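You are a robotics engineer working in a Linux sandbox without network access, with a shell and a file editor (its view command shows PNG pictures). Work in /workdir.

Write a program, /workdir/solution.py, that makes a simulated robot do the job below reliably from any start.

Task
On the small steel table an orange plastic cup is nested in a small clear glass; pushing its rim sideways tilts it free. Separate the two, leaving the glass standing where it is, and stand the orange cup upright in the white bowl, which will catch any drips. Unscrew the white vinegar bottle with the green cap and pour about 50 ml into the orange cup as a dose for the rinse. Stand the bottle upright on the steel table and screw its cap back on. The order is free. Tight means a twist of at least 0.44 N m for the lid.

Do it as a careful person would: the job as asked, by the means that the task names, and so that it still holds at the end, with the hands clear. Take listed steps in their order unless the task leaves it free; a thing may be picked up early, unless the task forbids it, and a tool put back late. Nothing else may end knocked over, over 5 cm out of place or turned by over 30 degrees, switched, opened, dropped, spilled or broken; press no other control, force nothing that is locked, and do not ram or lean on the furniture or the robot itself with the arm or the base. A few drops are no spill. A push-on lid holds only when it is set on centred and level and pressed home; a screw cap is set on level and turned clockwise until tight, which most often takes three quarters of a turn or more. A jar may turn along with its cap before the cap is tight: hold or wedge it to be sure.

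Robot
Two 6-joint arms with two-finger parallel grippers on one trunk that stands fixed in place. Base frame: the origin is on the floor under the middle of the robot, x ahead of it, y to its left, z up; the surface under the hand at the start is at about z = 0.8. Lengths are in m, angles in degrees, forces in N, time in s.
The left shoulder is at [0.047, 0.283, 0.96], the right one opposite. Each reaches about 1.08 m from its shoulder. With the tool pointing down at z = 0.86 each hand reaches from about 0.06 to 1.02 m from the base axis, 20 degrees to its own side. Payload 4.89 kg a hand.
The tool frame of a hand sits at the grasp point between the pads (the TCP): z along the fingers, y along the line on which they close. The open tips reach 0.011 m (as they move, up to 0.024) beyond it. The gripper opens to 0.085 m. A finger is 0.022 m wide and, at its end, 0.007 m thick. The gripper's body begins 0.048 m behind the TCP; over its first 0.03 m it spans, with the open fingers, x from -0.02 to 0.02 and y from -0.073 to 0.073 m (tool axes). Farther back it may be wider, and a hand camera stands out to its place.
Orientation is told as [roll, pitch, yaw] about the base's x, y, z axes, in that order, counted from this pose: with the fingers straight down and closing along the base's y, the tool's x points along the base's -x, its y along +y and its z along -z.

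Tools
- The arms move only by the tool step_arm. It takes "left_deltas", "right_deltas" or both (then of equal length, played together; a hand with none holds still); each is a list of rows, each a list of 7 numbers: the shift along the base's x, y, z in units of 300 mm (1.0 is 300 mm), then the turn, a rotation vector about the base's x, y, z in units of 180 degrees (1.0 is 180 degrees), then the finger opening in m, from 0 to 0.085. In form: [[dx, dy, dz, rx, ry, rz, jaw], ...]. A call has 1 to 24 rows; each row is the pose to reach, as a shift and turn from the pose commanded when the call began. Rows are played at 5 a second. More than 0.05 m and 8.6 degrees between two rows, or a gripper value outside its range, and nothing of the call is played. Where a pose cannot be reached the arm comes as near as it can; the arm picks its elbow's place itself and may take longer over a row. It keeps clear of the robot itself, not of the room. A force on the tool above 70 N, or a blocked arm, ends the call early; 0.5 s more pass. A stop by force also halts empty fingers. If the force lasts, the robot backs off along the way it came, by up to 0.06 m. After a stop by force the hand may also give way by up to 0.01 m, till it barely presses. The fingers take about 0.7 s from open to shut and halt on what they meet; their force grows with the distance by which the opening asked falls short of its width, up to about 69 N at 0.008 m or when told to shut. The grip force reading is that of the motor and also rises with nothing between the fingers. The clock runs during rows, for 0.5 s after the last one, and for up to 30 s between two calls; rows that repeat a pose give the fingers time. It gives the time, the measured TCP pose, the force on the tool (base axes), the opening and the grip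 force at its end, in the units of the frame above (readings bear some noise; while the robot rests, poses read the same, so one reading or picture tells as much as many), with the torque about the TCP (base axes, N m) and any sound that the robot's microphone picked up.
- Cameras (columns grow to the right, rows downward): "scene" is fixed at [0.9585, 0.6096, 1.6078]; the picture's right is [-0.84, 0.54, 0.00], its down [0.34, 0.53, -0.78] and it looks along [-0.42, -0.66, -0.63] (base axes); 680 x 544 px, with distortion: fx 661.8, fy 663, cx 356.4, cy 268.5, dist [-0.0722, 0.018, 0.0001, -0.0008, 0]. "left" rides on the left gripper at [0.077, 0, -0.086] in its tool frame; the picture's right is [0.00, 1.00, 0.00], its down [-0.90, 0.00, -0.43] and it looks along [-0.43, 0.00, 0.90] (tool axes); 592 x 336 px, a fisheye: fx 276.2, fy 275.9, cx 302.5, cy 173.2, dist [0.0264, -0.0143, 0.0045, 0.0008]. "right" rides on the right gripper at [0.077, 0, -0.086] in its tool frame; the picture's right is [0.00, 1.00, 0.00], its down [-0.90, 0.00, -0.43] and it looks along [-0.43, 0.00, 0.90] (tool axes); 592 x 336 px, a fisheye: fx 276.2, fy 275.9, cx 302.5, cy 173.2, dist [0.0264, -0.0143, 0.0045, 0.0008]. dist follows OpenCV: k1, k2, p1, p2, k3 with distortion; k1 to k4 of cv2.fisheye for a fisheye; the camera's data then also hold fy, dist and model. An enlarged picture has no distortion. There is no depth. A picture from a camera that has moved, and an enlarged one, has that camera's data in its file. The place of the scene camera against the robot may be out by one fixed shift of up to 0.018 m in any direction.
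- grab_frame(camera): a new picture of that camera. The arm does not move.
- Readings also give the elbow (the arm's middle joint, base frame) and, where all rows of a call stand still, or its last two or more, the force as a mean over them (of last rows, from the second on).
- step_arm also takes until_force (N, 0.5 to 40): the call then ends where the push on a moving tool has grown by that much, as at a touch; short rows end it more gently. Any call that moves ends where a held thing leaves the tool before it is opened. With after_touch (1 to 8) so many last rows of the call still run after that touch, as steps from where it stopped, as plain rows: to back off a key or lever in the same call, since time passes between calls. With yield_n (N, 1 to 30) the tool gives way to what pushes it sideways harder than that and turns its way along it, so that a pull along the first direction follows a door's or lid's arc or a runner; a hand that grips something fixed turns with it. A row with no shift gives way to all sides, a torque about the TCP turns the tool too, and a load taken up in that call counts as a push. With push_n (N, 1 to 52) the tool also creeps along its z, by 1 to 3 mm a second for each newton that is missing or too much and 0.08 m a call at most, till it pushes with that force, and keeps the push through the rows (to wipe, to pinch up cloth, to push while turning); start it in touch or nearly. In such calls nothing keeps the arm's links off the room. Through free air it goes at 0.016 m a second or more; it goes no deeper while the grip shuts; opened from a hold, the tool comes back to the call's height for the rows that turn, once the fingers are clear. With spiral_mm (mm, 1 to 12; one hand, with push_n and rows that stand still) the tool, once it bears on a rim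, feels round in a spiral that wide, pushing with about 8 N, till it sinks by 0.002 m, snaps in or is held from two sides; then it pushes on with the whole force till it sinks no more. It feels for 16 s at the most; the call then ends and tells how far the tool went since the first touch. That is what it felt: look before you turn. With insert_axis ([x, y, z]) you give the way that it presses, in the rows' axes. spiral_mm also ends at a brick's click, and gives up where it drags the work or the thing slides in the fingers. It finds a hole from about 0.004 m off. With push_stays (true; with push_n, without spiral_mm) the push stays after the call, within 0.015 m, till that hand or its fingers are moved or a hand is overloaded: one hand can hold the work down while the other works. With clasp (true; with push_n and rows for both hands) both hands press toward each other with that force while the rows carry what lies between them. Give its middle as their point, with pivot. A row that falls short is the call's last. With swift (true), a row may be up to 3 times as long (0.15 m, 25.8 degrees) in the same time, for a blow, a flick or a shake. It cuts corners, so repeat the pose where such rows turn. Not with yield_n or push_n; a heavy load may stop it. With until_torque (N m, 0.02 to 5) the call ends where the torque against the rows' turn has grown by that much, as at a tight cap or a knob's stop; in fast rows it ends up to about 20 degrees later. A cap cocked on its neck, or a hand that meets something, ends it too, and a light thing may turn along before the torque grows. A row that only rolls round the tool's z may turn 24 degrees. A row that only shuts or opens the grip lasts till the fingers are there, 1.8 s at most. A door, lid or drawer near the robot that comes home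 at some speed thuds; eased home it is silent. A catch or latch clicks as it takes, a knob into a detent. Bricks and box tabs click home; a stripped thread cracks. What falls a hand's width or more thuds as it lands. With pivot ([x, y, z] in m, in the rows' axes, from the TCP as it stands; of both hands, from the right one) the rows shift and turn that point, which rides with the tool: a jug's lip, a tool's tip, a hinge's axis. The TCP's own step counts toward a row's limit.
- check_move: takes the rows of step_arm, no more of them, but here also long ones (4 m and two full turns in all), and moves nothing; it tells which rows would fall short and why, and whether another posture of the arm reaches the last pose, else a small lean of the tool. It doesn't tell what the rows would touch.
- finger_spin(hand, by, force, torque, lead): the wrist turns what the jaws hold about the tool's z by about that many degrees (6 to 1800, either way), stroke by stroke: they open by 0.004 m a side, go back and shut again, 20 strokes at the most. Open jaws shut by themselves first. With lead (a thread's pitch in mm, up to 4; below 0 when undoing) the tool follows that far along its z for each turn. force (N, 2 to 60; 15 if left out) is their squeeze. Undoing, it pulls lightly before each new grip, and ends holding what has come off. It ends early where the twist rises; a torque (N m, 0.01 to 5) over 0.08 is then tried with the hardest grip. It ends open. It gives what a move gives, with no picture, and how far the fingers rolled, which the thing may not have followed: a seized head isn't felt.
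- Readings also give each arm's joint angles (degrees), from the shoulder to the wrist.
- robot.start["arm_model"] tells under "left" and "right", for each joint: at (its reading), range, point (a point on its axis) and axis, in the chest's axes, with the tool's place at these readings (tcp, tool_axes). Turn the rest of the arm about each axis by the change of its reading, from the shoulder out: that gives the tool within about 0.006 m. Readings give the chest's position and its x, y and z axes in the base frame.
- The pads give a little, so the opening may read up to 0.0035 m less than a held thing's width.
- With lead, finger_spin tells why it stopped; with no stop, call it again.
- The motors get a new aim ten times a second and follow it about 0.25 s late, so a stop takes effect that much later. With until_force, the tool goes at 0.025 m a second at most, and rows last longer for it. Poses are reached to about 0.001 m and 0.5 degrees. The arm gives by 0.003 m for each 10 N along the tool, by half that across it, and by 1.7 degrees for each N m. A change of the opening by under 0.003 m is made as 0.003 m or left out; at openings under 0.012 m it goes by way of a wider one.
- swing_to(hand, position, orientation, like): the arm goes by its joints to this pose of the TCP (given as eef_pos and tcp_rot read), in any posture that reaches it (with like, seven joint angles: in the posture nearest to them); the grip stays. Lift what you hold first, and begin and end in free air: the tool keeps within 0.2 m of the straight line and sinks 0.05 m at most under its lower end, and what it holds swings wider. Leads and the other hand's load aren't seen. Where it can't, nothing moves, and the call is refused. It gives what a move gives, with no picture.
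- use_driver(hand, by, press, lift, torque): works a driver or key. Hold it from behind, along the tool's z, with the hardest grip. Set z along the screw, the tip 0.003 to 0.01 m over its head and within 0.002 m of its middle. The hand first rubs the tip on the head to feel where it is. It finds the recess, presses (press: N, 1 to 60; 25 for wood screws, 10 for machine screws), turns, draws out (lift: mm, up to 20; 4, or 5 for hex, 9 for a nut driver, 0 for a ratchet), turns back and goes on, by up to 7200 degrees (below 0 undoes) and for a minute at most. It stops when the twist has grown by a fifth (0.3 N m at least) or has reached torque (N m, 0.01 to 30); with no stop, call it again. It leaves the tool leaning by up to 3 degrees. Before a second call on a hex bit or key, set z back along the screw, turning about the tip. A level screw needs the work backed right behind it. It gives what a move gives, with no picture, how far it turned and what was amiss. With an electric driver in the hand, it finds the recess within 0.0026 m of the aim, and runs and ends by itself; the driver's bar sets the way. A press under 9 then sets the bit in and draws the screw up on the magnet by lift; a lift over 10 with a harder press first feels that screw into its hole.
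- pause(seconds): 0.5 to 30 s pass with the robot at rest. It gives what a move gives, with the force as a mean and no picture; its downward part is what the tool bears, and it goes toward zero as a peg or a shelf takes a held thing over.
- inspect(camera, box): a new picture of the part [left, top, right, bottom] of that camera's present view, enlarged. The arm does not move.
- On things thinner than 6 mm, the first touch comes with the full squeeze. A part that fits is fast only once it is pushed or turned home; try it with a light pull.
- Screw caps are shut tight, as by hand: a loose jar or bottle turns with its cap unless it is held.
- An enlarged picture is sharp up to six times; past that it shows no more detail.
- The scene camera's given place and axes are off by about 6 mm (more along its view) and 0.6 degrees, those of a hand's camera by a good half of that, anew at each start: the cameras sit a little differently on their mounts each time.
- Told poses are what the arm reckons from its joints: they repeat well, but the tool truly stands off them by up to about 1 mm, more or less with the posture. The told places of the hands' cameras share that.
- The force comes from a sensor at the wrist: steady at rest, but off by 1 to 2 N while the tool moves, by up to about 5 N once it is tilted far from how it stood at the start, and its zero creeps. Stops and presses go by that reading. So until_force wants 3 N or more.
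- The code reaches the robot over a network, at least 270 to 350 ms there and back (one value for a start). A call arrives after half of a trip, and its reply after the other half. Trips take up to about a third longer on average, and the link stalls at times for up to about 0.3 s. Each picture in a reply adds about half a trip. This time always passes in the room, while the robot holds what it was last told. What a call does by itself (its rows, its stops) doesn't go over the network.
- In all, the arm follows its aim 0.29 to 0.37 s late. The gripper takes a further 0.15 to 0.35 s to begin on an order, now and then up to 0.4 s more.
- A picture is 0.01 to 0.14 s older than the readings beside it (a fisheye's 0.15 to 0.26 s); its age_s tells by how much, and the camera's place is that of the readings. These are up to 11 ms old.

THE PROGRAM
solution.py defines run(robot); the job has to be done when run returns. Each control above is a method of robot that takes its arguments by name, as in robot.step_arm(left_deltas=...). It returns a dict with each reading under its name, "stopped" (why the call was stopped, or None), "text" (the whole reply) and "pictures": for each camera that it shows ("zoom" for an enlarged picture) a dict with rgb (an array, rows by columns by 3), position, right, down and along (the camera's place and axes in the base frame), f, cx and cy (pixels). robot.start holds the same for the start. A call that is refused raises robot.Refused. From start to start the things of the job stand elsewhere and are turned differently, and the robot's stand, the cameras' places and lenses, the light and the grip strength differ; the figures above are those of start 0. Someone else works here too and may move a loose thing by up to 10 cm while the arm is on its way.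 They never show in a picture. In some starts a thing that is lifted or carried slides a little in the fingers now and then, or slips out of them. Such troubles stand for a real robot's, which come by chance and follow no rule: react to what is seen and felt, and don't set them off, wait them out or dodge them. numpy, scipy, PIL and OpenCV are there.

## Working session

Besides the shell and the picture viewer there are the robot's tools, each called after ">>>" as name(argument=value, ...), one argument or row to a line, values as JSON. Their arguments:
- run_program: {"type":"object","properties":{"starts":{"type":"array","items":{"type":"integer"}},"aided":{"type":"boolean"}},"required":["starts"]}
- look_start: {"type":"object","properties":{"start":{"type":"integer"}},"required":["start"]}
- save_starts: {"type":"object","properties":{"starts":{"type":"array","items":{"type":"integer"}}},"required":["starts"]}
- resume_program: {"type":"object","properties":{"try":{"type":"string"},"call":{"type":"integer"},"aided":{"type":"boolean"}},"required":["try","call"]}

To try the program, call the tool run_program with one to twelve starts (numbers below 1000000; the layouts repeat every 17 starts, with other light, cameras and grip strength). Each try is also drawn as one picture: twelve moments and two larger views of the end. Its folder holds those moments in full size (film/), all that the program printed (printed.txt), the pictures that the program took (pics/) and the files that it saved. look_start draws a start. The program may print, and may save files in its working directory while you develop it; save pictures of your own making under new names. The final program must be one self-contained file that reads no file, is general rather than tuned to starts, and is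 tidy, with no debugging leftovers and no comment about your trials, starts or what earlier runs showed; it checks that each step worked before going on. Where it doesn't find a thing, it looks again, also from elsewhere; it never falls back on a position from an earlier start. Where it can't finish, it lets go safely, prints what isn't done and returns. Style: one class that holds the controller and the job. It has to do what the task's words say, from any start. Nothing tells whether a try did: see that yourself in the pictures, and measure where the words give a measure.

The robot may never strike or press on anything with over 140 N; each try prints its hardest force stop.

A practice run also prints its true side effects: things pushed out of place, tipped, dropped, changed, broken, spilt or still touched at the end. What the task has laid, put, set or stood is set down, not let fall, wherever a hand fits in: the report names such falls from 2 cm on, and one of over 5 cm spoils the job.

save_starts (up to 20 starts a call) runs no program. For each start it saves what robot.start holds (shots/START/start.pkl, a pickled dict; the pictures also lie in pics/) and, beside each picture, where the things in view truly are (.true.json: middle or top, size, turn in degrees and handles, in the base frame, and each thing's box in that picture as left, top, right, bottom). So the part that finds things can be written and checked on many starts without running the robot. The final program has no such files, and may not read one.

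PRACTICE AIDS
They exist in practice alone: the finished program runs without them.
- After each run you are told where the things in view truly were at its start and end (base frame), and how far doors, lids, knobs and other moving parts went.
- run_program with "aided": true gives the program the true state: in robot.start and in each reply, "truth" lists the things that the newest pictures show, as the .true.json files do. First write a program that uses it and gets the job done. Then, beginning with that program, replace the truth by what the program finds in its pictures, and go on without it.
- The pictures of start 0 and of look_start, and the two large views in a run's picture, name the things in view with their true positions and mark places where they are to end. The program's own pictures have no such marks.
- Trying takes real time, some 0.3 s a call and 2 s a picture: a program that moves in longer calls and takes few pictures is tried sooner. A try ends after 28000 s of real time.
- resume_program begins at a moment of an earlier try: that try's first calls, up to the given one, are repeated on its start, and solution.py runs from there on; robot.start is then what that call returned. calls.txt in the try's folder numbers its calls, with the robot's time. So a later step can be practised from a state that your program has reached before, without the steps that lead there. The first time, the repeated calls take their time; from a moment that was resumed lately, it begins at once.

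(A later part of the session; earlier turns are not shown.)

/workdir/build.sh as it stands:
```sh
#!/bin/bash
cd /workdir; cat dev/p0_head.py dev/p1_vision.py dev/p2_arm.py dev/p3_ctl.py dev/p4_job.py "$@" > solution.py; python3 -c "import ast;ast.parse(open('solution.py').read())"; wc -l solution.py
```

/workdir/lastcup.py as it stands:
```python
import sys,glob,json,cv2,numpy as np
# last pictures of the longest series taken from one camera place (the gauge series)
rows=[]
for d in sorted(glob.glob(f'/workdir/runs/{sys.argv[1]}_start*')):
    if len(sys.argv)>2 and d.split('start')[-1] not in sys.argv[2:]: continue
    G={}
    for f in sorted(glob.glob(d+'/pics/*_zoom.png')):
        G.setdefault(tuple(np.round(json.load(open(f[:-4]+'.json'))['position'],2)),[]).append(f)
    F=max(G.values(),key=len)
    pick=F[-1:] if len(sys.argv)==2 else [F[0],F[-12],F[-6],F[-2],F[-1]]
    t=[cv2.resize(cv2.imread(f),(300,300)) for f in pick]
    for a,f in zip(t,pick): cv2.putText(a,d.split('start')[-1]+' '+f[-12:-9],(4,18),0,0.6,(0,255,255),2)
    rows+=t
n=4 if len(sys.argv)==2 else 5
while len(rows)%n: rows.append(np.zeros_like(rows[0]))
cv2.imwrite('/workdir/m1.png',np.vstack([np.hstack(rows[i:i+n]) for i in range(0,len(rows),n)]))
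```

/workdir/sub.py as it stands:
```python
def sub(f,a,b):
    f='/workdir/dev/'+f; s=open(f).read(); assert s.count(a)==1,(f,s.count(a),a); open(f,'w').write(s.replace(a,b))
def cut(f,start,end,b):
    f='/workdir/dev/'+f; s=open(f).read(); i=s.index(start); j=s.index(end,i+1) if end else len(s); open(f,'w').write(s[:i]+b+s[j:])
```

```bash
cd /workdir && cat endview.py; python3 -c "
import cv2; print(cv2.imread('runs/044_start38481/film.png').shape)"; grep -n "RUN_ON\|DOSE" dev/p[0-4]*.py
```

```text
import sys,glob,cv2,numpy as np,os
tiles=[]
for d in sorted(glob.glob(f'/workdir/runs/{sys.argv[1]}_start*')):
    # last enlarged picture that is mostly the orange cup
    best=None
    for f in sorted(glob.glob(d+'/pics/*_zoom.png'))[::-1]:
        im=cv2.imread(f); h=cv2.cvtColor(im,cv2.COLOR_BGR2HSV)
        if (((h[...,0]<14)|(h[...,0]>175))&(h[...,1]>140)).mean()>0.12: best=im; break
    a=cv2.resize(best,(240,240)); cv2.putText(a,d.split('start')[-1],(4,18),0,0.6,(0,255,255),2)
    e=cv2.imread(sorted(glob.glob(d+'/film/*'))[-1])
    tiles.append(np.hstack([a,cv2.resize(e,(300,240))]))
while len(tiles)%3: tiles.append(np.zeros_like(tiles[0]))
cv2.imwrite('/workdir/m.png',np.vstack([np.hstack(tiles[i:i+3]) for i in range(0,len(tiles),3)]))
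(1000, 1280, 3)
dev/p3_ctl.py:7:    DOSE = 50.0     # ml
dev/p3_ctl.py:9:    RUN_ON = 1.2    # seconds for which the stream goes on after a picture that calls for a stop
dev/p4_job.py:629:            missing, since = self.DOSE - self.poured, self.now['time'] - stepped
dev/p4_job.py:630:            if missing < self.RUN_ON * flow + 0.5:
dev/p4_job.py:661:        while self.poured < self.DOSE - 3:
dev/p4_job.py:667:            if self.poured < self.DOSE - 3:
```

View /workdir/runs/044_start38481/film.png

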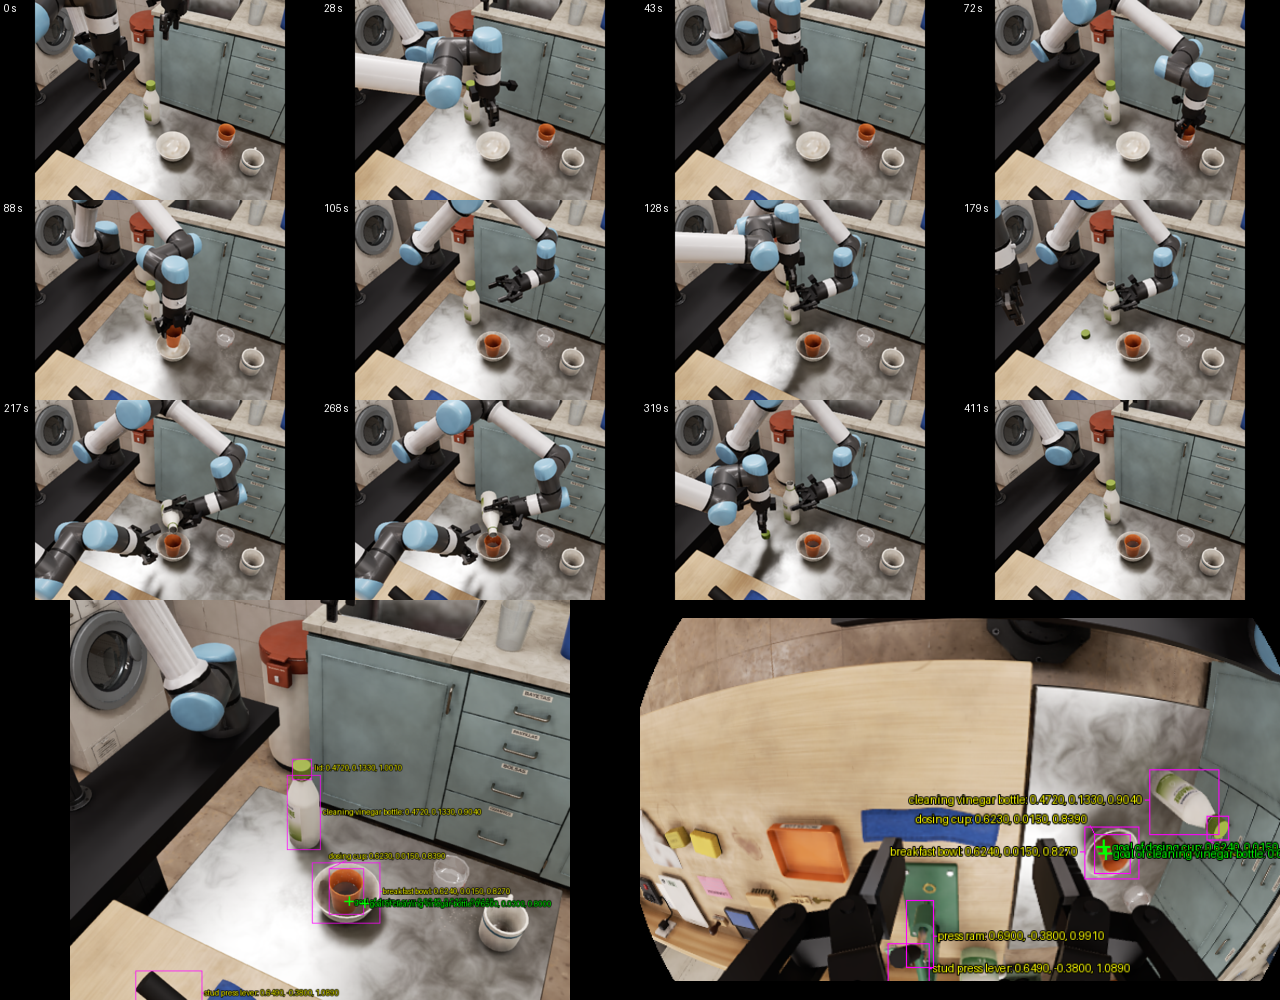

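```bash
cd /workdir && python3 - <<'E'
import glob,re
for f in sorted(glob.glob('runs/0[2-4]*_start*/printed.txt')):
    t=open(f).read()
    R=[(float(a),float(b),float(c)) for a,b,c in re.findall(r' t (\d+\.\d) tilt (\d+\.\d) ml (\d+\.\d)',t)]
    R=[r for r in R if r[2]>0]
    if len(R)<4: continue
    s='';p=None
    for r in R[-13:]:
        if p is not None and abs(r[1]-p)>0.04: s+=f' [{r[1]-p:+.1f}]'
        s+=f' {r[2]:.0f}'; p=r[1]
    print(f.split('/')[1][:3],f.split('start')[1].split('/')[0].rjust(6),f'{R[-2][1]:.0f}',s)
E
```

```text
020    100 91  25 25 [+0.5] 28 35 38 37 [+0.3] 40 41 45 46 [+0.2] 46 49 [-8.0] 49
020    101 90  23 25 [+0.5] 28 29 34 36 [+0.3] 36 40 44 43 [+0.3] 44 48 [-8.0] 52
020    102 90  28 34 36 [+0.4] 37 41 43 45 [+0.2] 45 46 47 [+0.2] 48 51 [-8.0] 52
020    103 89  28 30 32 [+0.4] 33 40 42 45 45 [+0.2] 45 48 48 [+0.2] 49 [-8.0] 51
020    104 90  24 32 33 [+0.4] 34 40 40 [+0.2] 41 43 44 [+0.3] 45 46 49 [-8.0] 51
020    105 92  25 30 33 [+0.4] 35 37 40 40 [+0.2] 41 45 47 48 [+0.2] 49 [-8.0] 51
020    106 97  1 7 8 [+0.5] 8 9 15 [+0.6] 15 16
020    107 89  24 26 27 [+0.5] 30 35 37 [+0.3] 39 44 46 47 [+0.2] 48 53 [-8.0] 54
020    108 90  37 40 41 [+0.3] 42 42 45 45 [+0.2] 45 45 46 [+0.2] 46 48 [-8.0] 50
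020     21 89  4 16 22 [+0.5] 23 32 31 [+0.4] 34 39 40 [+0.3] 41 46 51 [-8.0] 55
020     31 89  29 30 31 [+0.4] 33 38 42 46 46 [+0.2] 47 46 48 [+0.2] 49 [-8.0] 52
021    106 90  18 24 28 [+0.5] 30 33 34 [+0.4] 34 40 42 43 [+0.2] 46 48 [-8.0] 54
021    109 90  30 [+0.4] 30 35 38 39 [+0.3] 40 41 43 44 [+0.2] 45 47 49 [-8.0] 50
021    111 88  32 [+0.4] 38 46 [-8.0] 46 [+7.5] 46 46 46 [+0.2] 46 46 46 [+0.2] 46 49 [-8.0] 50
021    112 90  27 [+0.4] 28 30 29 [+0.5] 29 34 36 [+0.3] 38 41 42 [+0.3] 43 47 [-8.0] 48
021    113 91  29 31 [+0.4] 33 36 40 40 [+0.3] 41 41 44 44 [+0.2] 44 50 [-8.0] 55
021    114 90  1 12 17 [+0.5] 20 28 30 [+0.4] 33 41 43 46 46 [+0.3] 50 [-8.0] 49
021    115 92  28 35 40 40 [+0.3] 42 43 44 [+0.2] 45 46 48 [+0.3] 47 50 [-8.0] 54
023    110 90  16 [+0.5] 19 25 32 33 [+0.4] 35 35 35 [+0.4] 36 43 46 48 [-8.0] 49
023    112 90  18 25 25 [+0.5] 26 28 29 [+0.4] 32 34 38 38 [+0.3] 37 46 [-8.0] 48
023    116 91  32 [+0.4] 34 40 40 [+0.3] 41 45 46 [+0.2] 47 48 48 [+0.2] 48 53 [-8.0] 55
023    117 88  34 [+0.4] 33 35 37 [+0.3] 38 39 40 [+0.3] 42 46 46 [+0.2] 47 52 [-8.0] 55
023    118 91  18 26 24 [+0.5] 29 32 35 [+0.3] 36 40 42 42 [+0.3] 44 50 [-8.0] 51
023    119 89  17 24 30 30 [+0.5] 32 34 36 [+0.3] 39 40 41 [+0.3] 41 47 [-8.0] 53
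023    120 91  20 [+0.6] 20 26 30 [+0.4] 30 40 40 [+0.3] 44 45 46 [+0.2] 46 48 [-8.0] 50
023    121 88  16 22 28 30 [+0.4] 32 36 37 [+0.3] 39 41 41 [+0.3] 46 50 [-8.0] 52
023    122 90  24 [+0.5] 25 29 30 [+0.4] 34 36 37 [+0.4] 40 44 45 [+0.2] 46 49 [-8.0] 50
023    123 92  24 28 30 [+0.4] 30 37 37 [+0.3] 40 46 46 [+0.3] 48 48 50 [-8.0] 52
023    124 92  39 42 44 45 [+0.2] 46 46 47 [+0.2] 47 48 48 [+0.2] 48 49 [-8.0] 51
023     20 89  27 29 [+0.5] 31 36 38 [+0.3] 39 44 46 47 [+0.2] 48 48 49 [-8.0] 50
024    125 90  25 28 31 [+0.4] 34 37 38 [+0.3] 38 44 46 48 [+0.2] 48 53 [-8.0] 55
024    127 90  32 37 40 40 [+0.2] 42 43 44 [+0.3] 45 46 46 [+0.2] 47 49 [-8.0] 51
024    128 91  33 37 39 [+0.3] 40 40 41 [+0.3] 41 45 46 [+0.2] 47 48 49 [-8.0] 51
024    130 89  16 21 [+0.6] 28 31 32 [+0.4] 34 37 41 39 [+0.3] 41 43 47 [-8.0] 49
025    125 90  29 34 34 [+0.4] 36 37 39 [+0.3] 40 43 46 46 [+0.2] 48 49 [-8.0] 51
025    126 94  14 22 23 [+0.5] 25 32 35 37 [+0.3] 38 39 40 [+0.3] 41 47 [-8.0] 49
025    128 91  47 [+7.5] 47 47 47 [+0.2] 48 48 48 [+0.2] 48 48 48 [+0.2] 47 50 [-8.0] 52
025    129 90  31 34 37 [+0.3] 39 44 46 46 [+0.3] 48 48 48 [+0.2] 47 51 [-8.0] 53
025    130 90  10 19 30 33 [+0.3] 37 43 45 46 [+0.3] 46 47 48 [+0.2] 49 [-8.0] 51
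027    201 90  13 22 22 [+0.5] 25 30 33 [+0.4] 34 35 37 [+0.3] 37 44 48 [-8.0] 51
027    207 90  25 [+0.5] 27 32 33 [+0.3] 36 40 41 [+0.3] 42 42 44 [+0.2] 46 50 [-8.0] 51
027    209 91  29 33 34 [+0.3] 36 42 44 45 [+0.2] 46 46 48 [+0.2] 48 52 [-8.0] 56
028    113 90  5 22 30 33 [+0.3] 34 34 36 [+0.4] 37 42 43 [+0.2] 45 49 [-8.0] 52
028    205 92  22 26 28 [+0.5] 29 35 36 [+0.3] 37 38 40 41 [+0.3] 42 47 [-8.0] 51
028    210 90  1 16 25 29 [+0.4] 31 34 35 [+0.4] 36 42 43 [+0.2] 44 49 [-8.0] 52
038   1029 90  19 19 20 [+0.6] 23 32 34 [+0.4] 38 42 44 46 [+0.2] 46 48 [-8.0] 49
038   1073 90  38 41 41 [+0.3] 42 43 44 [+0.2] 45 46 46 [+0.2] 48 48 49 [-8.0] 51
038   1085 89  1 10 14 [+0.5] 22 30 39 36 [+0.4] 38 40 40 [+0.2] 41 47 [-8.0] 51
038   1090 92  32 34 35 [+0.4] 37 41 45 46 [+0.2] 46 47 48 [+0.2] 46 54 [-8.0] 57
038   1107 90  1 [+1.4] 1 15 19 [+0.5] 24 30 35 36 [+0.4] 36 41 47 [-8.0] 49
038   1116 92  30 38 39 [+0.3] 41 42 44 45 [+0.3] 46 46 47 [+0.2] 48 50 [-8.0] 54
038   1125 92  20 [+0.5] 21 25 28 [+0.5] 30 35 36 [+0.3] 38 42 42 [+0.3] 43 49 [-8.0] 52
038   1126 92  30 33 [+0.4] 33 34 35 [+0.3] 36 40 45 46 [+0.2] 47 48 49 [-8.0] 51
038   1136 91  25 29 [+0.5] 30 40 41 [+0.2] 41 44 44 [+0.3] 44 46 47 [+0.2] 49 [-8.0] 54
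038 917344 91  28 29 30 [+0.5] 30 37 41 43 43 [+0.2] 44 45 4 [+0.6] 46 [-8.0] 51
039   1039 91  25 33 32 [+0.4] 34 34 38 40 [+0.3] 40 45 46 [+0.2] 48 49 [-8.0] 51
042   1008 91  17 27 29 [+0.4] 31 39 40 [+0.3] 41 43 44 [+0.2] 45 47 49 [-8.0] 51
042   1017 89  22 23 [+0.5] 28 30 35 34 [+0.4] 37 39 40 [+0.3] 40 45 48 [-8.0] 52
042   1022 89  14 [+0.5] 14 20 20 [+0.6] 22 30 33 [+0.4] 35 36 37 [+0.3] 39 49 [-8.0] 50
042   1039 96  32 35 37 [+0.3] 39 41 43 44 [+0.3] 47 47 47 [+0.2] 46 48 [-8.0] 51
042   1045 89  24 29 30 [+0.4] 32 34 35 [+0.4] 36 42 45 46 [+0.2] 46 49 [-8.0] 54
042   1091 90  14 19 [+0.5] 24 29 32 [+0.4] 32 35 38 40 [+0.3] 40 45 48 [-8.0] 51
042   1094 89  13 18 [+0.5] 21 24 30 32 [+0.4] 34 35 37 [+0.3] 38 45 50 [-8.0] 51
042   1109 90  25 [+0.5] 27 34 36 [+0.3] 38 42 42 [+0.3] 43 43 44 [+0.2] 45 49 [-8.0] 51
042   1110 89  31 32 [+0.4] 34 40 45 46 48 [+0.2] 48 49 49 [+0.3] 49 50 [-8.0] 51
042   1134 90  25 28 [+0.4] 28 34 35 [+0.4] 38 43 45 46 [+0.2] 46 48 49 [-8.0] 50
043   1039 93  21 [+0.5] 20 29 31 [+0.4] 33 40 41 [+0.3] 41 42 43 [+0.2] 44 48 [-8.0] 53
```

```bash
cd /workdir && python3 - <<'E'
import glob,re,numpy as np,cv2
S=[]
for f in sorted(glob.glob('runs/0[2-4]*_start*/printed.txt')):
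    R=[(float(a),float(b),float(c)) for a,b,c in re.findall(r' t (\d+\.\d) tilt (\d+\.\d) ml (\d+\.\d)',open(f).read())]
    R=[r for r in R if r[2]>0]
    if len(R)>=4 and R[-1][2]>40: S.append(R)
for T in (60,48.5,48,47.5,47,46.5,46):
    out=[]
    for R in S:
        fin=R[-1][2]
        for i,r in enumerate(R[:-2]):
            if r[2]>=T:
                stepped=R[i+1][1]-r[1]>0.04
                fin=(r[2]+0.5) if stepped else R[i+1][2]+0.3
                break
        out.append(fin)
    o=np.array(out); print(T,len(o),'mean %.1f sd %.1f'%(o.mean(),o.std()),np.sort(o)[:4].round(1),np.sort(o)[-6:].round(1))
tiles=[]
for d in sorted(glob.glob('runs/044_start*')):
    im=cv2.imread(d+'/film.png')[600:1000,70:570][100:400,100:500].copy()
    cv2.putText(im,d.split('start')[-1],(4,18),0,0.6,(0,255,255),2); tiles.append(im)
cv2.imwrite('m.png',np.vstack([np.hstack(tiles[i:i+4]) for i in range(0,12,4)]))
E
grep -n "def liquid_in_cup" -B22 -A32 dev/p1_vision.py
```

```text
60 66 mean 51.6 sd 1.9 [48.4 48.4 49.4 49.4] [54.8 54.8 54.8 55.3 55.8 57.3]
48.5 66 mean 51.6 sd 1.9 [48.4 48.4 49.2 49.4] [54.8 54.8 54.8 55.3 55.8 57.3]
48 66 mean 51.3 sd 1.7 [48.4 48.4 48.7 48.9] [54.3 54.3 54.3 54.8 54.8 54.8]
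47.5 66 mean 50.4 sd 1.9 [47.8 47.8 48.  48. ] [53.8 54.3 54.3 54.8 54.8 54.8]
47 66 mean 49.8 sd 2.0 [46.8 47.3 47.5 47.5] [52.8 53.3 53.8 54.3 54.8 54.8]
46.5 66 mean 49.4 sd 2.2 [46.3 46.8 47.  47. ] [52.8 53.3 53.8 54.3 54.8 54.8]
46 66 mean 49.0 sd 2.0 [46.3 46.5 46.5 46.8] [51.8 51.8 52.3 52.8 53.3 54.8]
```

View /workdir/m.png

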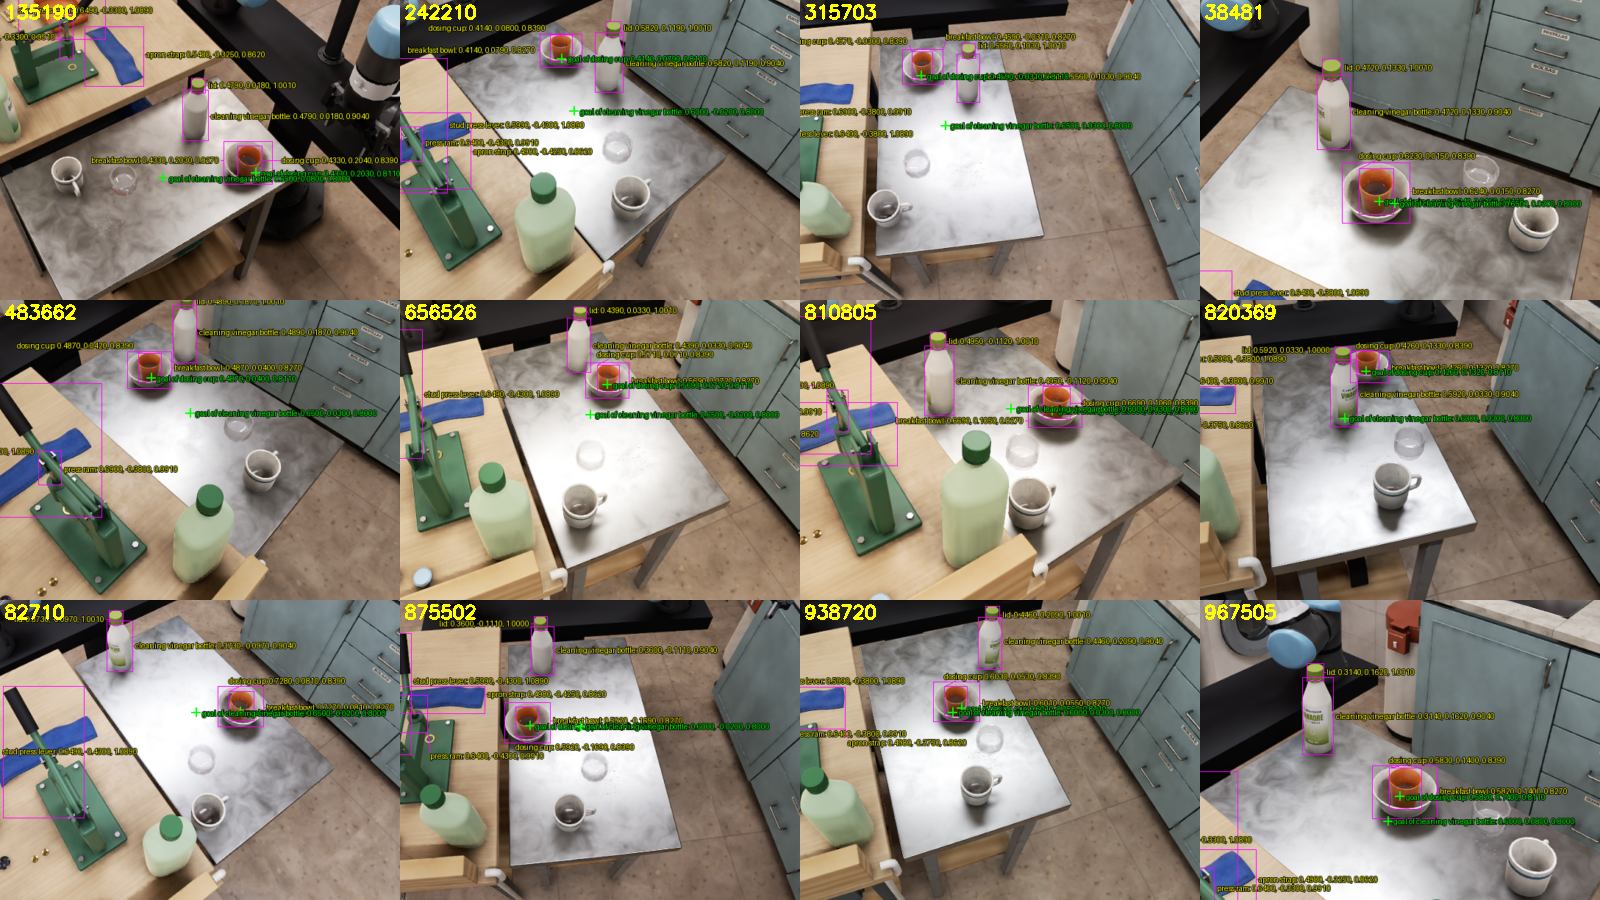

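```bash
cd /workdir && cp -r dev dev_bak_044 && python3 - <<'E'
from sub import *
sub('p4_job.py', "if missing < self.RUN_ON * flow + 0.5:", "if missing < max(self.RUN_ON * flow + 0.5, 2.5):")
E
./build.sh && diff solution.py solution_044.py; cp solution.py solution_045.py; md5sum solution.py
python3 - <<'E'
import glob,random
used={int(d.split('start')[-1]) for d in glob.glob('/workdir/runs/*_start*')}|{int(d.split('/')[-1]) for d in glob.glob('/workdir/shots/*') if d.split('/')[-1].isdigit()}
random.seed(45); out=[]
last=[135190, 875502, 656526, 38481, 483662, 967505, 315703, 938720, 820369, 242210, 82710, 810805]
lay=[l for l in range(17) if l not in {s%17 for s in last}]
lay+=random.sample([l for l in range(17) if l not in lay],12-len(lay))
for l in lay:
    while True:
        s=random.randrange(2000,1000000)
        if s%17==l and s not in used: out.append(s); break
print(lay,out)
E
```

```text
1966 solution.py
1740c1740
<             if missing < max(self.RUN_ON * flow + 0.5, 2.5):
---
>             if missing < self.RUN_ON * flow + 0.5:
96a3dbd9db6e442f0dd11985520f59af  solution.py
[4, 8, 9, 15, 16, 5, 7, 10, 14, 1, 2, 13] [77847, 774766, 429956, 735146, 664767, 955796, 614744, 422732, 651369, 88724, 33526, 238523]
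```

>>> run_program(
  starts=[77847,774766,429956,735146,664767,955796,614744,422732,651369,88724,33526,238523],
)

```text
start 77847: the program ran to its end; ended at 435 s after 230 calls; force stops 0; side effects: none; picture: runs/045_start77847/film.png
truly, at the start (base frame, m): dosing cup middle [0.656, 0.07, 0.843], turned 90.0 degrees; breakfast bowl middle [0.453, -0.075, 0.827], turned 96.0 degrees; cleaning vinegar bottle middle [0.281, 0.167, 0.904], turned -79.0 degrees; ware table top [0.6, 0.08, 0.8], turned 90.0 degrees; lid middle [0.281, 0.167, 1.0], turned -79.0 degrees; stud press lever middle [0.599, -0.33, 1.089], turned to -0.0 degrees (shut 0.0, open 19.0); press ram middle [0.64, -0.33, 0.991], slid to -0.0 (shut 0.0, open 0.042); apron strap middle [0.498, -0.325, 0.862], its own corners [[0.536, -0.459, 0.861], [0.544, -0.199, 0.861], [0.473, -0.193, 0.861], [0.464, -0.451, 0.862]], 100% lying open
truly, at the end (base frame, m): dosing cup middle [0.454, -0.075, 0.839], turned 75.0 degrees; breakfast bowl middle [0.453, -0.075, 0.827], turned 95.0 degrees; cleaning vinegar bottle middle [0.45, 0.123, 0.904], turned -71.0 degrees; ware table top [0.6, 0.08, 0.8], turned 90.0 degrees; stud press lever middle [0.599, -0.33, 1.089], turned to -0.0 degrees (shut 0.0, open 19.0); lid middle [0.45, 0.123, 1.0], turned 3.0 degrees; press ram middle [0.64, -0.33, 0.991], slid to -0.0 (shut 0.0, open 0.042); apron strap middle [0.498, -0.325, 0.862], its own corners [[0.536, -0.459, 0.861], [0.544, -0.199, 0.861], [0.473, -0.193, 0.861], [0.464, -0.451, 0.862]], 100% lying open
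truly, parts that move: stud press lever turns from 0 (shut) to 19 (open) degrees: -0 at the start, -0 to -0 on the way, -0 at the end; press ram slides from 0 (shut) to 42 (open) mm: -0 at the start, -0 to -0 on the way, -0 at the end
The orange cup holds about 48 ml.

start 774766: the program ran to its end; ended at 385 s after 221 calls; force stops 0; side effects: none; picture: runs/045_start774766/film.png
truly, at the start (base frame, m): dosing cup middle [0.754, -0.03, 0.843], turned 90.0 degrees; breakfast bowl middle [0.579, -0.105, 0.827], turned -84.0 degrees; cleaning vinegar bottle middle [0.435, -0.047, 0.904], turned 77.0 degrees; ware table top [0.65, -0.02, 0.8], turned 90.0 degrees; stud press lever middle [0.649, -0.43, 1.089], turned to -0.0 degrees (shut 0.0, open 19.0); press ram middle [0.69, -0.43, 0.991], slid to -0.0 (shut 0.0, open 0.042); lid middle [0.435, -0.047, 1.0], turned 77.0 degrees; apron strap middle [0.548, -0.425, 0.862], its own corners [[0.586, -0.559, 0.861], [0.594, -0.299, 0.861], [0.523, -0.293, 0.861], [0.514, -0.551, 0.862]], 100% lying open; lid middle [0.94, -0.32, 1.11], turned -100.0 degrees
truly, at the end (base frame, m): dosing cup middle [0.578, -0.103, 0.839], turned 78.0 degrees; breakfast bowl middle [0.579, -0.105, 0.827], turned -84.0 degrees; cleaning vinegar bottle middle [0.432, -0.045, 0.904], turned 78.0 degrees; ware table top [0.65, -0.02, 0.8], turned 90.0 degrees; lid middle [0.432, -0.045, 1.001], turned -11.0 degrees; stud press lever middle [0.649, -0.43, 1.089], turned to -0.0 degrees (shut 0.0, open 19.0)
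truly, parts that move: stud press lever turns from 0 (shut) to 19 (open) degrees: -0 at the start, -0 to -0 on the way, -0 at the end; press ram slides from 0 (shut) to 42 (open) mm: -0 at the start, -0 to -0 on the way, -0 at the end
The orange cup holds about 48 ml.

start 429956: the program ran to its end; ended at 404 s after 220 calls; force stops 0; side effects: none; picture: runs/045_start429956/film.png
truly, at the start (base frame, m): dosing cup middle [0.761, -0.03, 0.843], turned 90.0 degrees; breakfast bowl middle [0.422, 0.065, 0.827], turned -104.0 degrees; cleaning vinegar bottle middle [0.533, -0.152, 0.904], turned -77.0 degrees; ware table top [0.65, -0.02, 0.8], turned 90.0 degrees; stud press lever middle [0.649, -0.43, 1.089], turned to -0.0 degrees (shut 0.0, open 19.0); lid middle [0.533, -0.152, 1.0], turned -77.0 degrees; press ram middle [0.69, -0.43, 0.991], slid to -0.0 (shut 0.0, open 0.042); apron strap middle [0.548, -0.425, 0.862], its own corners [[0.586, -0.559, 0.861], [0.594, -0.299, 0.861], [0.523, -0.293, 0.861], [0.514, -0.551, 0.862]], 100% lying open; small glass middle [0.761, -0.03, 0.825], turned 90.0 degrees; lid middle [0.94, -0.32, 1.11], turned -100.0 degrees; press stud middle [0.78, -0.535, 0.863], turned 90.0 degrees; press stud middle [0.78, -0.56, 0.863], turned 90.0 degrees
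truly, at the end (base frame, m): dosing cup middle [0.423, 0.063, 0.839], turned 105.0 degrees; breakfast bowl middle [0.422, 0.065, 0.827], turned -104.0 degrees; cleaning vinegar bottle middle [0.534, -0.155, 0.904], turned -85.0 degrees; ware table top [0.65, -0.02, 0.8], turned 90.0 degrees; lid middle [0.534, -0.155, 1.001], turned 6.0 degrees; stud press lever middle [0.649, -0.43, 1.089], turned to -0.0 degrees (shut 0.0, open 19.0)
truly, parts that move: stud press lever turns from 0 (shut) to 19 (open) degrees: -0 at the start, -0 to -0 on the way, -0 at the end; press ram slides from 0 (shut) to 42 (open) mm: -0 at the start, -0 to -0 on the way, -0 at the end
The orange cup holds about 52 ml.

start 735146: the program ran to its end; ended at 417 s after 221 calls; force stops 0; side effects: none; picture: runs/045_start735146/film.png
truly, at the start (base frame, m): dosing cup middle [0.79, 0.19, 0.843], turned 90.0 degrees; breakfast bowl middle [0.586, -0.022, 0.827], turned -124.0 degrees; cleaning vinegar bottle middle [0.485, 0.24, 0.904], turned -146.0 degrees; ware table top [0.65, 0.08, 0.8], turned 90.0 degrees; lid middle [0.485, 0.24, 1.0], turned -146.0 degrees; stud press lever middle [0.649, -0.33, 1.089], turned to -0.0 degrees (shut 0.0, open 19.0); press ram middle [0.69, -0.33, 0.991], slid to -0.0 (shut 0.0, open 0.042); apron strap middle [0.548, -0.325, 0.862], its own corners [[0.586, -0.459, 0.861], [0.594, -0.199, 0.861], [0.523, -0.193, 0.861], [0.514, -0.451, 0.862]], 100% lying open
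truly, at the end (base frame, m): dosing cup middle [0.585, -0.022, 0.839], turned 75.0 degrees; breakfast bowl middle [0.586, -0.022, 0.827], turned -124.0 degrees; cleaning vinegar bottle middle [0.484, 0.24, 0.904], turned -145.0 degrees; ware table top [0.65, 0.08, 0.8], turned 90.0 degrees; lid middle [0.484, 0.24, 1.0], turned -136.0 degrees; stud press lever middle [0.649, -0.33, 1.089], turned to -0.0 degrees (shut 0.0, open 19.0); press ram middle [0.69, -0.33, 0.991], slid to -0.0 (shut 0.0, open 0.042); apron strap middle [0.548, -0.325, 0.862], its own corners [[0.586, -0.459, 0.861], [0.594, -0.199, 0.861], [0.523, -0.193, 0.861], [0.514, -0.451, 0.862]], 100% lying open
truly, parts that move: stud press lever turns from 0 (shut) to 19 (open) degrees: -0 at the start, -0 to -0 on the way, -0 at the end; press ram slides from 0 (shut) to 42 (open) mm: -0 at the start, -0 to -0 on the way, -0 at the end
The orange cup holds about 50 ml.

start 664767: the program ran to its end; ended at 397 s after 223 calls; force stops 0; side effects: none; picture: runs/045_start664767/film.png
truly, at the start (base frame, m): dosing cup middle [0.676, 0.02, 0.843], turned 90.0 degrees; breakfast bowl middle [0.458, -0.025, 0.827], turned 26.0 degrees; cleaning vinegar bottle middle [0.373, 0.116, 0.904], turned -76.0 degrees; ware table top [0.65, 0.03, 0.8], turned 90.0 degrees; lid middle [0.373, 0.116, 1.0], turned -76.0 degrees; stud press lever middle [0.649, -0.38, 1.089], turned to -0.0 degrees (shut 0.0, open 19.0); press ram middle [0.69, -0.38, 0.991], slid to -0.0 (shut 0.0, open 0.042); apron strap middle [0.548, -0.375, 0.862], its own corners [[0.586, -0.509, 0.861], [0.594, -0.249, 0.861], [0.523, -0.243, 0.861], [0.514, -0.501, 0.862]], 100% lying open
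truly, at the end (base frame, m): dosing cup middle [0.458, -0.025, 0.839], turned 75.0 degrees; breakfast bowl middle [0.458, -0.025, 0.827], turned 26.0 degrees; cleaning vinegar bottle middle [0.374, 0.118, 0.904], turned -82.0 degrees; ware table top [0.65, 0.03, 0.8], turned 90.0 degrees; stud press lever middle [0.649, -0.38, 1.089], turned to -0.0 degrees (shut 0.0, open 19.0); lid middle [0.374, 0.118, 1.001], turned -155.0 degrees; press ram middle [0.69, -0.38, 0.991], slid to -0.0 (shut 0.0, open 0.042)
truly, parts that move: stud press lever turns from 0 (shut) to 19 (open) degrees: -0 at the start, -0 to -0 on the way, -0 at the end; press ram slides from 0 (shut) to 42 (open) mm: -0 at the start, -0 to -0 on the way, -0 at the end
pour: the bottle has slid in the fingers
The orange cup holds about 51 ml.

start 955796: the program ran to its end; ended at 376 s after 206 calls; force stops 0; side effects: none; picture: runs/045_start955796/film.png
truly, at the start (base frame, m): dosing cup middle [0.79, -0.105, 0.843], turned 90.0 degrees; breakfast bowl middle [0.727, 0.081, 0.827], turned 95.0 degrees; cleaning vinegar bottle middle [0.373, -0.097, 0.904], turned 19.0 degrees; ware table top [0.65, -0.02, 0.8], turned 90.0 degrees; stud press lever middle [0.649, -0.43, 1.089], turned to -0.0 degrees (shut 0.0, open 19.0); lid middle [0.373, -0.097, 1.0], turned 19.0 degrees; press ram middle [0.69, -0.43, 0.991], slid to -0.0 (shut 0.0, open 0.042); apron strap middle [0.548, -0.425, 0.862], its own corners [[0.586, -0.559, 0.861], [0.594, -0.299, 0.861], [0.523, -0.293, 0.861], [0.514, -0.551, 0.862]], 100% lying open
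truly, at the end (base frame, m): dosing cup middle [0.729, 0.08, 0.839], turned 105.0 degrees; breakfast bowl middle [0.727, 0.081, 0.827], turned 95.0 degrees; cleaning vinegar bottle middle [0.373, -0.099, 0.904], turned 24.0 degrees; ware table top [0.65, -0.02, 0.8], turned 90.0 degrees; lid middle [0.373, -0.099, 1.0], turned 78.0 degrees; stud press lever middle [0.649, -0.43, 1.089], turned to -0.0 degrees (shut 0.0, open 19.0)
truly, parts that move: stud press lever turns from 0 (shut) to 19 (open) degrees: -0 at the start, -0 to -0 on the way, -0 at the end; press ram slides from 0 (shut) to 42 (open) mm: -0 at the start, -0 to -0 on the way, -0 at the end
The orange cup holds about 49 ml.

start 614744: the program ran to its end; ended at 391 s after 218 calls; force stops 0; side effects: none; picture: runs/045_start614744/film.png
truly, at the start (base frame, m): dosing cup middle [0.74, -0.045, 0.843], turned 90.0 degrees; breakfast bowl middle [0.669, 0.105, 0.827], turned 104.0 degrees; cleaning vinegar bottle middle [0.496, -0.111, 0.904], turned -32.0 degrees; ware table top [0.6, 0.03, 0.8], turned 90.0 degrees; lid middle [0.496, -0.111, 1.0], turned -32.0 degrees; stud press lever middle [0.599, -0.38, 1.089], turned to -0.0 degrees (shut 0.0, open 19.0); press ram middle [0.64, -0.38, 0.991], slid to -0.0 (shut 0.0, open 0.042); apron strap middle [0.498, -0.375, 0.862], its own corners [[0.536, -0.509, 0.861], [0.544, -0.249, 0.861], [0.473, -0.243, 0.861], [0.464, -0.501, 0.862]], 100% lying open
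truly, at the end (base frame, m): dosing cup middle [0.669, 0.105, 0.839], turned 105.0 degrees; breakfast bowl middle [0.669, 0.105, 0.827], turned 104.0 degrees; cleaning vinegar bottle middle [0.495, -0.113, 0.904], turned -46.0 degrees; ware table top [0.6, 0.03, 0.8], turned 90.0 degrees; stud press lever middle [0.599, -0.38, 1.089], turned to -0.0 degrees (shut 0.0, open 19.0); lid middle [0.495, -0.113, 1.001], turned -103.0 degrees; press ram middle [0.64, -0.38, 0.991], slid to -0.0 (shut 0.0, open 0.042); apron strap middle [0.498, -0.375, 0.862], its own corners [[0.536, -0.509, 0.861], [0.544, -0.249, 0.861], [0.473, -0.243, 0.861], [0.464, -0.501, 0.862]], 100% lying open
truly, parts that move: stud press lever turns from 0 (shut) to 19 (open) degrees: -0 at the start, -0 to -0 on the way, -0 at the end; press ram slides from 0 (shut) to 42 (open) mm: -0 at the start, -0 to -0 on the way, -0 at the end
The orange cup holds about 50 ml.

start 422732: the program ran to its end; ended at 386 s after 218 calls; force stops 0; side effects: none; picture: runs/045_start422732/film.png
truly, at the start (base frame, m): dosing cup middle [0.79, 0.151, 0.843], turned 90.0 degrees; breakfast bowl middle [0.624, 0.015, 0.827], turned 91.0 degrees; cleaning vinegar bottle middle [0.473, 0.13, 0.904], turned -40.0 degrees; ware table top [0.65, 0.03, 0.8], turned 90.0 degrees; lid middle [0.473, 0.13, 1.0], turned -40.0 degrees; stud press lever middle [0.649, -0.38, 1.089], turned to -0.0 degrees (shut 0.0, open 19.0)
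truly, at the end (base frame, m): dosing cup middle [0.624, 0.015, 0.839], turned 75.0 degrees; breakfast bowl middle [0.624, 0.015, 0.827], turned 91.0 degrees; cleaning vinegar bottle middle [0.473, 0.129, 0.904], turned -40.0 degrees; ware table top [0.65, 0.03, 0.8], turned 90.0 degrees; lid middle [0.473, 0.129, 1.0], turned 19.0 degrees; stud press lever middle [0.649, -0.38, 1.089], turned to -0.0 degrees (shut 0.0, open 19.0); press ram middle [0.69, -0.38, 0.991], slid to -0.0 (shut 0.0, open 0.042)
truly, parts that move: stud press lever turns from 0 (shut) to 19 (open) degrees: -0 at the start, -0 to -0 on the way, -0 at the end; press ram slides from 0 (shut) to 42 (open) mm: -0 at the start, -0 to -0 on the way, -0 at the end
The orange cup holds about 49 ml.

start 651369: the program ran to its end; ended at 374 s after 212 calls; force stops 0; side effects: none; picture: runs/045_start651369/film.png
truly, at the start (base frame, m): dosing cup middle [0.74, 0.104, 0.843], turned 90.0 degrees; breakfast bowl middle [0.601, 0.055, 0.827], turned 54.0 degrees; cleaning vinegar bottle middle [0.448, 0.207, 0.904], turned 111.0 degrees; ware table top [0.6, 0.03, 0.8], turned 90.0 degrees; lid middle [0.448, 0.207, 1.0], turned 111.0 degrees; stud press lever middle [0.599, -0.38, 1.089], turned to -0.0 degrees (shut 0.0, open 19.0)
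truly, at the end (base frame, m): dosing cup middle [0.602, 0.055, 0.839], turned 74.0 degrees; breakfast bowl middle [0.601, 0.055, 0.827], turned 54.0 degrees; cleaning vinegar bottle middle [0.448, 0.206, 0.904], turned 112.0 degrees; ware table top [0.6, 0.03, 0.8], turned 90.0 degrees; lid middle [0.448, 0.206, 1.001], turned -157.0 degrees; stud press lever middle [0.599, -0.38, 1.089], turned to -0.0 degrees (shut 0.0, open 19.0); press ram middle [0.64, -0.38, 0.991], slid to -0.0 (shut 0.0, open 0.042); apron strap middle [0.498, -0.375, 0.862], its own corners [[0.536, -0.509, 0.861], [0.544, -0.249, 0.861], [0.473, -0.243, 0.861], [0.464, -0.501, 0.862]], 100% lying open
truly, parts that move: stud press lever turns from 0 (shut) to 19 (open) degrees: -0 at the start, -0 to -0 on the way, -0 at the end; press ram slides from 0 (shut) to 42 (open) mm: -0 at the start, -0 to -0 on the way, -0 at the end
The orange cup holds about 49 ml.

start 88724: the program ran to its end; ended at 413 s after 219 calls; force stops 0; side effects: none; picture: runs/045_start88724/film.png
truly, at the start (base frame, m): dosing cup middle [0.74, 0.211, 0.843], turned 90.0 degrees; breakfast bowl middle [0.582, 0.14, 0.827], turned 32.0 degrees; cleaning vinegar bottle middle [0.316, 0.163, 0.904], turned 33.0 degrees; ware table top [0.6, 0.08, 0.8], turned 90.0 degrees; lid middle [0.316, 0.163, 1.0], turned 33.0 degrees; stud press lever middle [0.599, -0.33, 1.089], turned to -0.0 degrees (shut 0.0, open 19.0); press ram middle [0.64, -0.33, 0.991], slid to -0.0 (shut 0.0, open 0.042); apron strap middle [0.498, -0.325, 0.862], its own corners [[0.536, -0.459, 0.861], [0.544, -0.199, 0.861], [0.473, -0.193, 0.861], [0.464, -0.451, 0.862]], 100% lying open; small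 glass middle [0.74, 0.211, 0.825], turned 90.0 degrees
truly, at the end (base frame, m): dosing cup middle [0.581, 0.14, 0.839], turned 70.0 degrees; breakfast bowl middle [0.582, 0.14, 0.827], turned 32.0 degrees; cleaning vinegar bottle middle [0.317, 0.172, 0.904], turned 25.0 degrees; ware table top [0.6, 0.08, 0.8], turned 90.0 degrees; stud press lever middle [0.599, -0.33, 1.089], turned to -0.0 degrees (shut 0.0, open 19.0); lid middle [0.317, 0.172, 1.0], turned 122.0 degrees; press ram middle [0.64, -0.33, 0.991], slid to -0.0 (shut 0.0, open 0.042); apron strap middle [0.498, -0.325, 0.862], its own corners [[0.536, -0.459, 0.861], [0.544, -0.199, 0.861], [0.473, -0.193, 0.861], [0.464, -0.451, 0.862]], 100% lying open
truly, parts that move: stud press lever turns from 0 (shut) to 19 (open) degrees: -0 at the start, -0 to -0 on the way, -0 at the end; press ram slides from 0 (shut) to 42 (open) mm: -0 at the start, -0 to -0 on the way, -0 at the end
The orange cup holds about 54 ml.

start 33526: the program ran to its end; ended at 387 s after 209 calls; force stops 0; side effects: none; picture: runs/045_start33526/film.png
truly, at the start (base frame, m): dosing cup middle [0.74, 0.002, 0.843], turned 90.0 degrees; breakfast bowl middle [0.592, -0.169, 0.827], turned -157.0 degrees; cleaning vinegar bottle middle [0.362, -0.109, 0.904], turned -151.0 degrees; ware table top [0.6, -0.02, 0.8], turned 90.0 degrees; stud press lever middle [0.599, -0.43, 1.089], turned to -0.0 degrees (shut 0.0, open 19.0); press ram middle [0.64, -0.43, 0.991], slid to -0.0 (shut 0.0, open 0.042); apron strap middle [0.498, -0.425, 0.862], its own corners [[0.536, -0.559, 0.861], [0.544, -0.299, 0.861], [0.473, -0.293, 0.861], [0.464, -0.551, 0.862]], 100% lying open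; lid middle [0.89, -0.32, 1.11], turned -100.0 degrees; lid middle [0.362, -0.109, 1.0], turned -151.0 degrees; press stud middle [0.73, -0.535, 0.863], turned 90.0 degrees; softener bottle middle [0.89, -0.32, 0.989], turned -100.0 degrees; press stud middle [0.73, -0.56, 0.863], turned 90.0 degrees; coat button middle [0.7, -0.62, 0.862], turned 90.0 degrees; small glass middle [0.74, 0.002, 0.825], turned 90.0 degrees; lost property tray middle [0.56, -0.69, 0.875], turned -90.0 degrees
truly, at the end (base frame, m): dosing cup middle [0.59, -0.168, 0.839], turned 80.0 degrees; breakfast bowl middle [0.592, -0.169, 0.827], turned -157.0 degrees; cleaning vinegar bottle middle [0.367, -0.109, 0.904], turned -156.0 degrees; ware table top [0.6, -0.02, 0.8], turned 90.0 degrees; lid middle [0.367, -0.109, 1.0], turned -128.0 degrees; stud press lever middle [0.599, -0.43, 1.089], turned to -0.0 degrees (shut 0.0, open 19.0); press ram middle [0.64, -0.43, 0.991], slid to -0.0 (shut 0.0, open 0.042); apron strap middle [0.498, -0.425, 0.862], its own corners [[0.536, -0.559, 0.861], [0.544, -0.299, 0.861], [0.473, -0.293, 0.861], [0.464, -0.551, 0.862]], 100% lying open
truly, parts that move: stud press lever turns from 0 (shut) to 19 (open) degrees: -0 at the start, -0 to -0 on the way, -0 at the end; press ram slides from 0 (shut) to 42 (open) mm: -0 at the start, -0 to -0 on the way, -0 at the end
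The orange cup holds about 51 ml.

start 238523: the program ran to its end; ended at 360 s after 206 calls; force stops 0; side effects: none; picture: runs/045_start238523/film.png
truly, at the start (base frame, m): dosing cup middle [0.79, -0.065, 0.843], turned 90.0 degrees; breakfast bowl middle [0.459, -0.031, 0.827], turned 70.0 degrees; cleaning vinegar bottle middle [0.557, 0.101, 0.904], turned -83.0 degrees; ware table top [0.65, 0.03, 0.8], turned 90.0 degrees; stud press lever middle [0.649, -0.38, 1.089], turned to -0.0 degrees (shut 0.0, open 19.0); lid middle [0.557, 0.101, 1.0], turned -83.0 degrees; press ram middle [0.69, -0.38, 0.991], slid to -0.0 (shut 0.0, open 0.042); apron strap middle [0.548, -0.375, 0.862], its own corners [[0.586, -0.509, 0.861], [0.594, -0.249, 0.861], [0.523, -0.243, 0.861], [0.514, -0.501, 0.862]], 100% lying open; lid middle [0.94, -0.27, 1.11], turned -100.0 degrees
truly, at the end (base frame, m): dosing cup middle [0.458, -0.031, 0.839], turned 105.0 degrees; breakfast bowl middle [0.459, -0.031, 0.827], turned 70.0 degrees; cleaning vinegar bottle middle [0.558, 0.098, 0.904], turned -94.0 degrees; ware table top [0.65, 0.03, 0.8], turned 90.0 degrees; stud press lever middle [0.649, -0.38, 1.089], turned to -0.0 degrees (shut 0.0, open 19.0); lid middle [0.558, 0.098, 1.001], turned -32.0 degrees; press ram middle [0.69, -0.38, 0.991], slid to -0.0 (shut 0.0, open 0.042)
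truly, parts that move: stud press lever turns from 0 (shut) to 19 (open) degrees: -0 at the start, -0 to -0 on the way, -0 at the end; press ram slides from 0 (shut) to 42 (open) mm: -0 at the start, -0 to -0 on the way, -0 at the end
The orange cup holds about 51 ml.
```

```bash
cd /workdir; md5sum solution.py solution_045.py runs/045_start77847/solution.py; python3 lastcup.py 045; python3 endview.py 045; ls runs/045_start77847/pics | wc -l
```

```text
96a3dbd9db6e442f0dd11985520f59af  solution.py
96a3dbd9db6e442f0dd11985520f59af  solution_045.py
96a3dbd9db6e442f0dd11985520f59af  runs/045_start77847/solution.py
202
```

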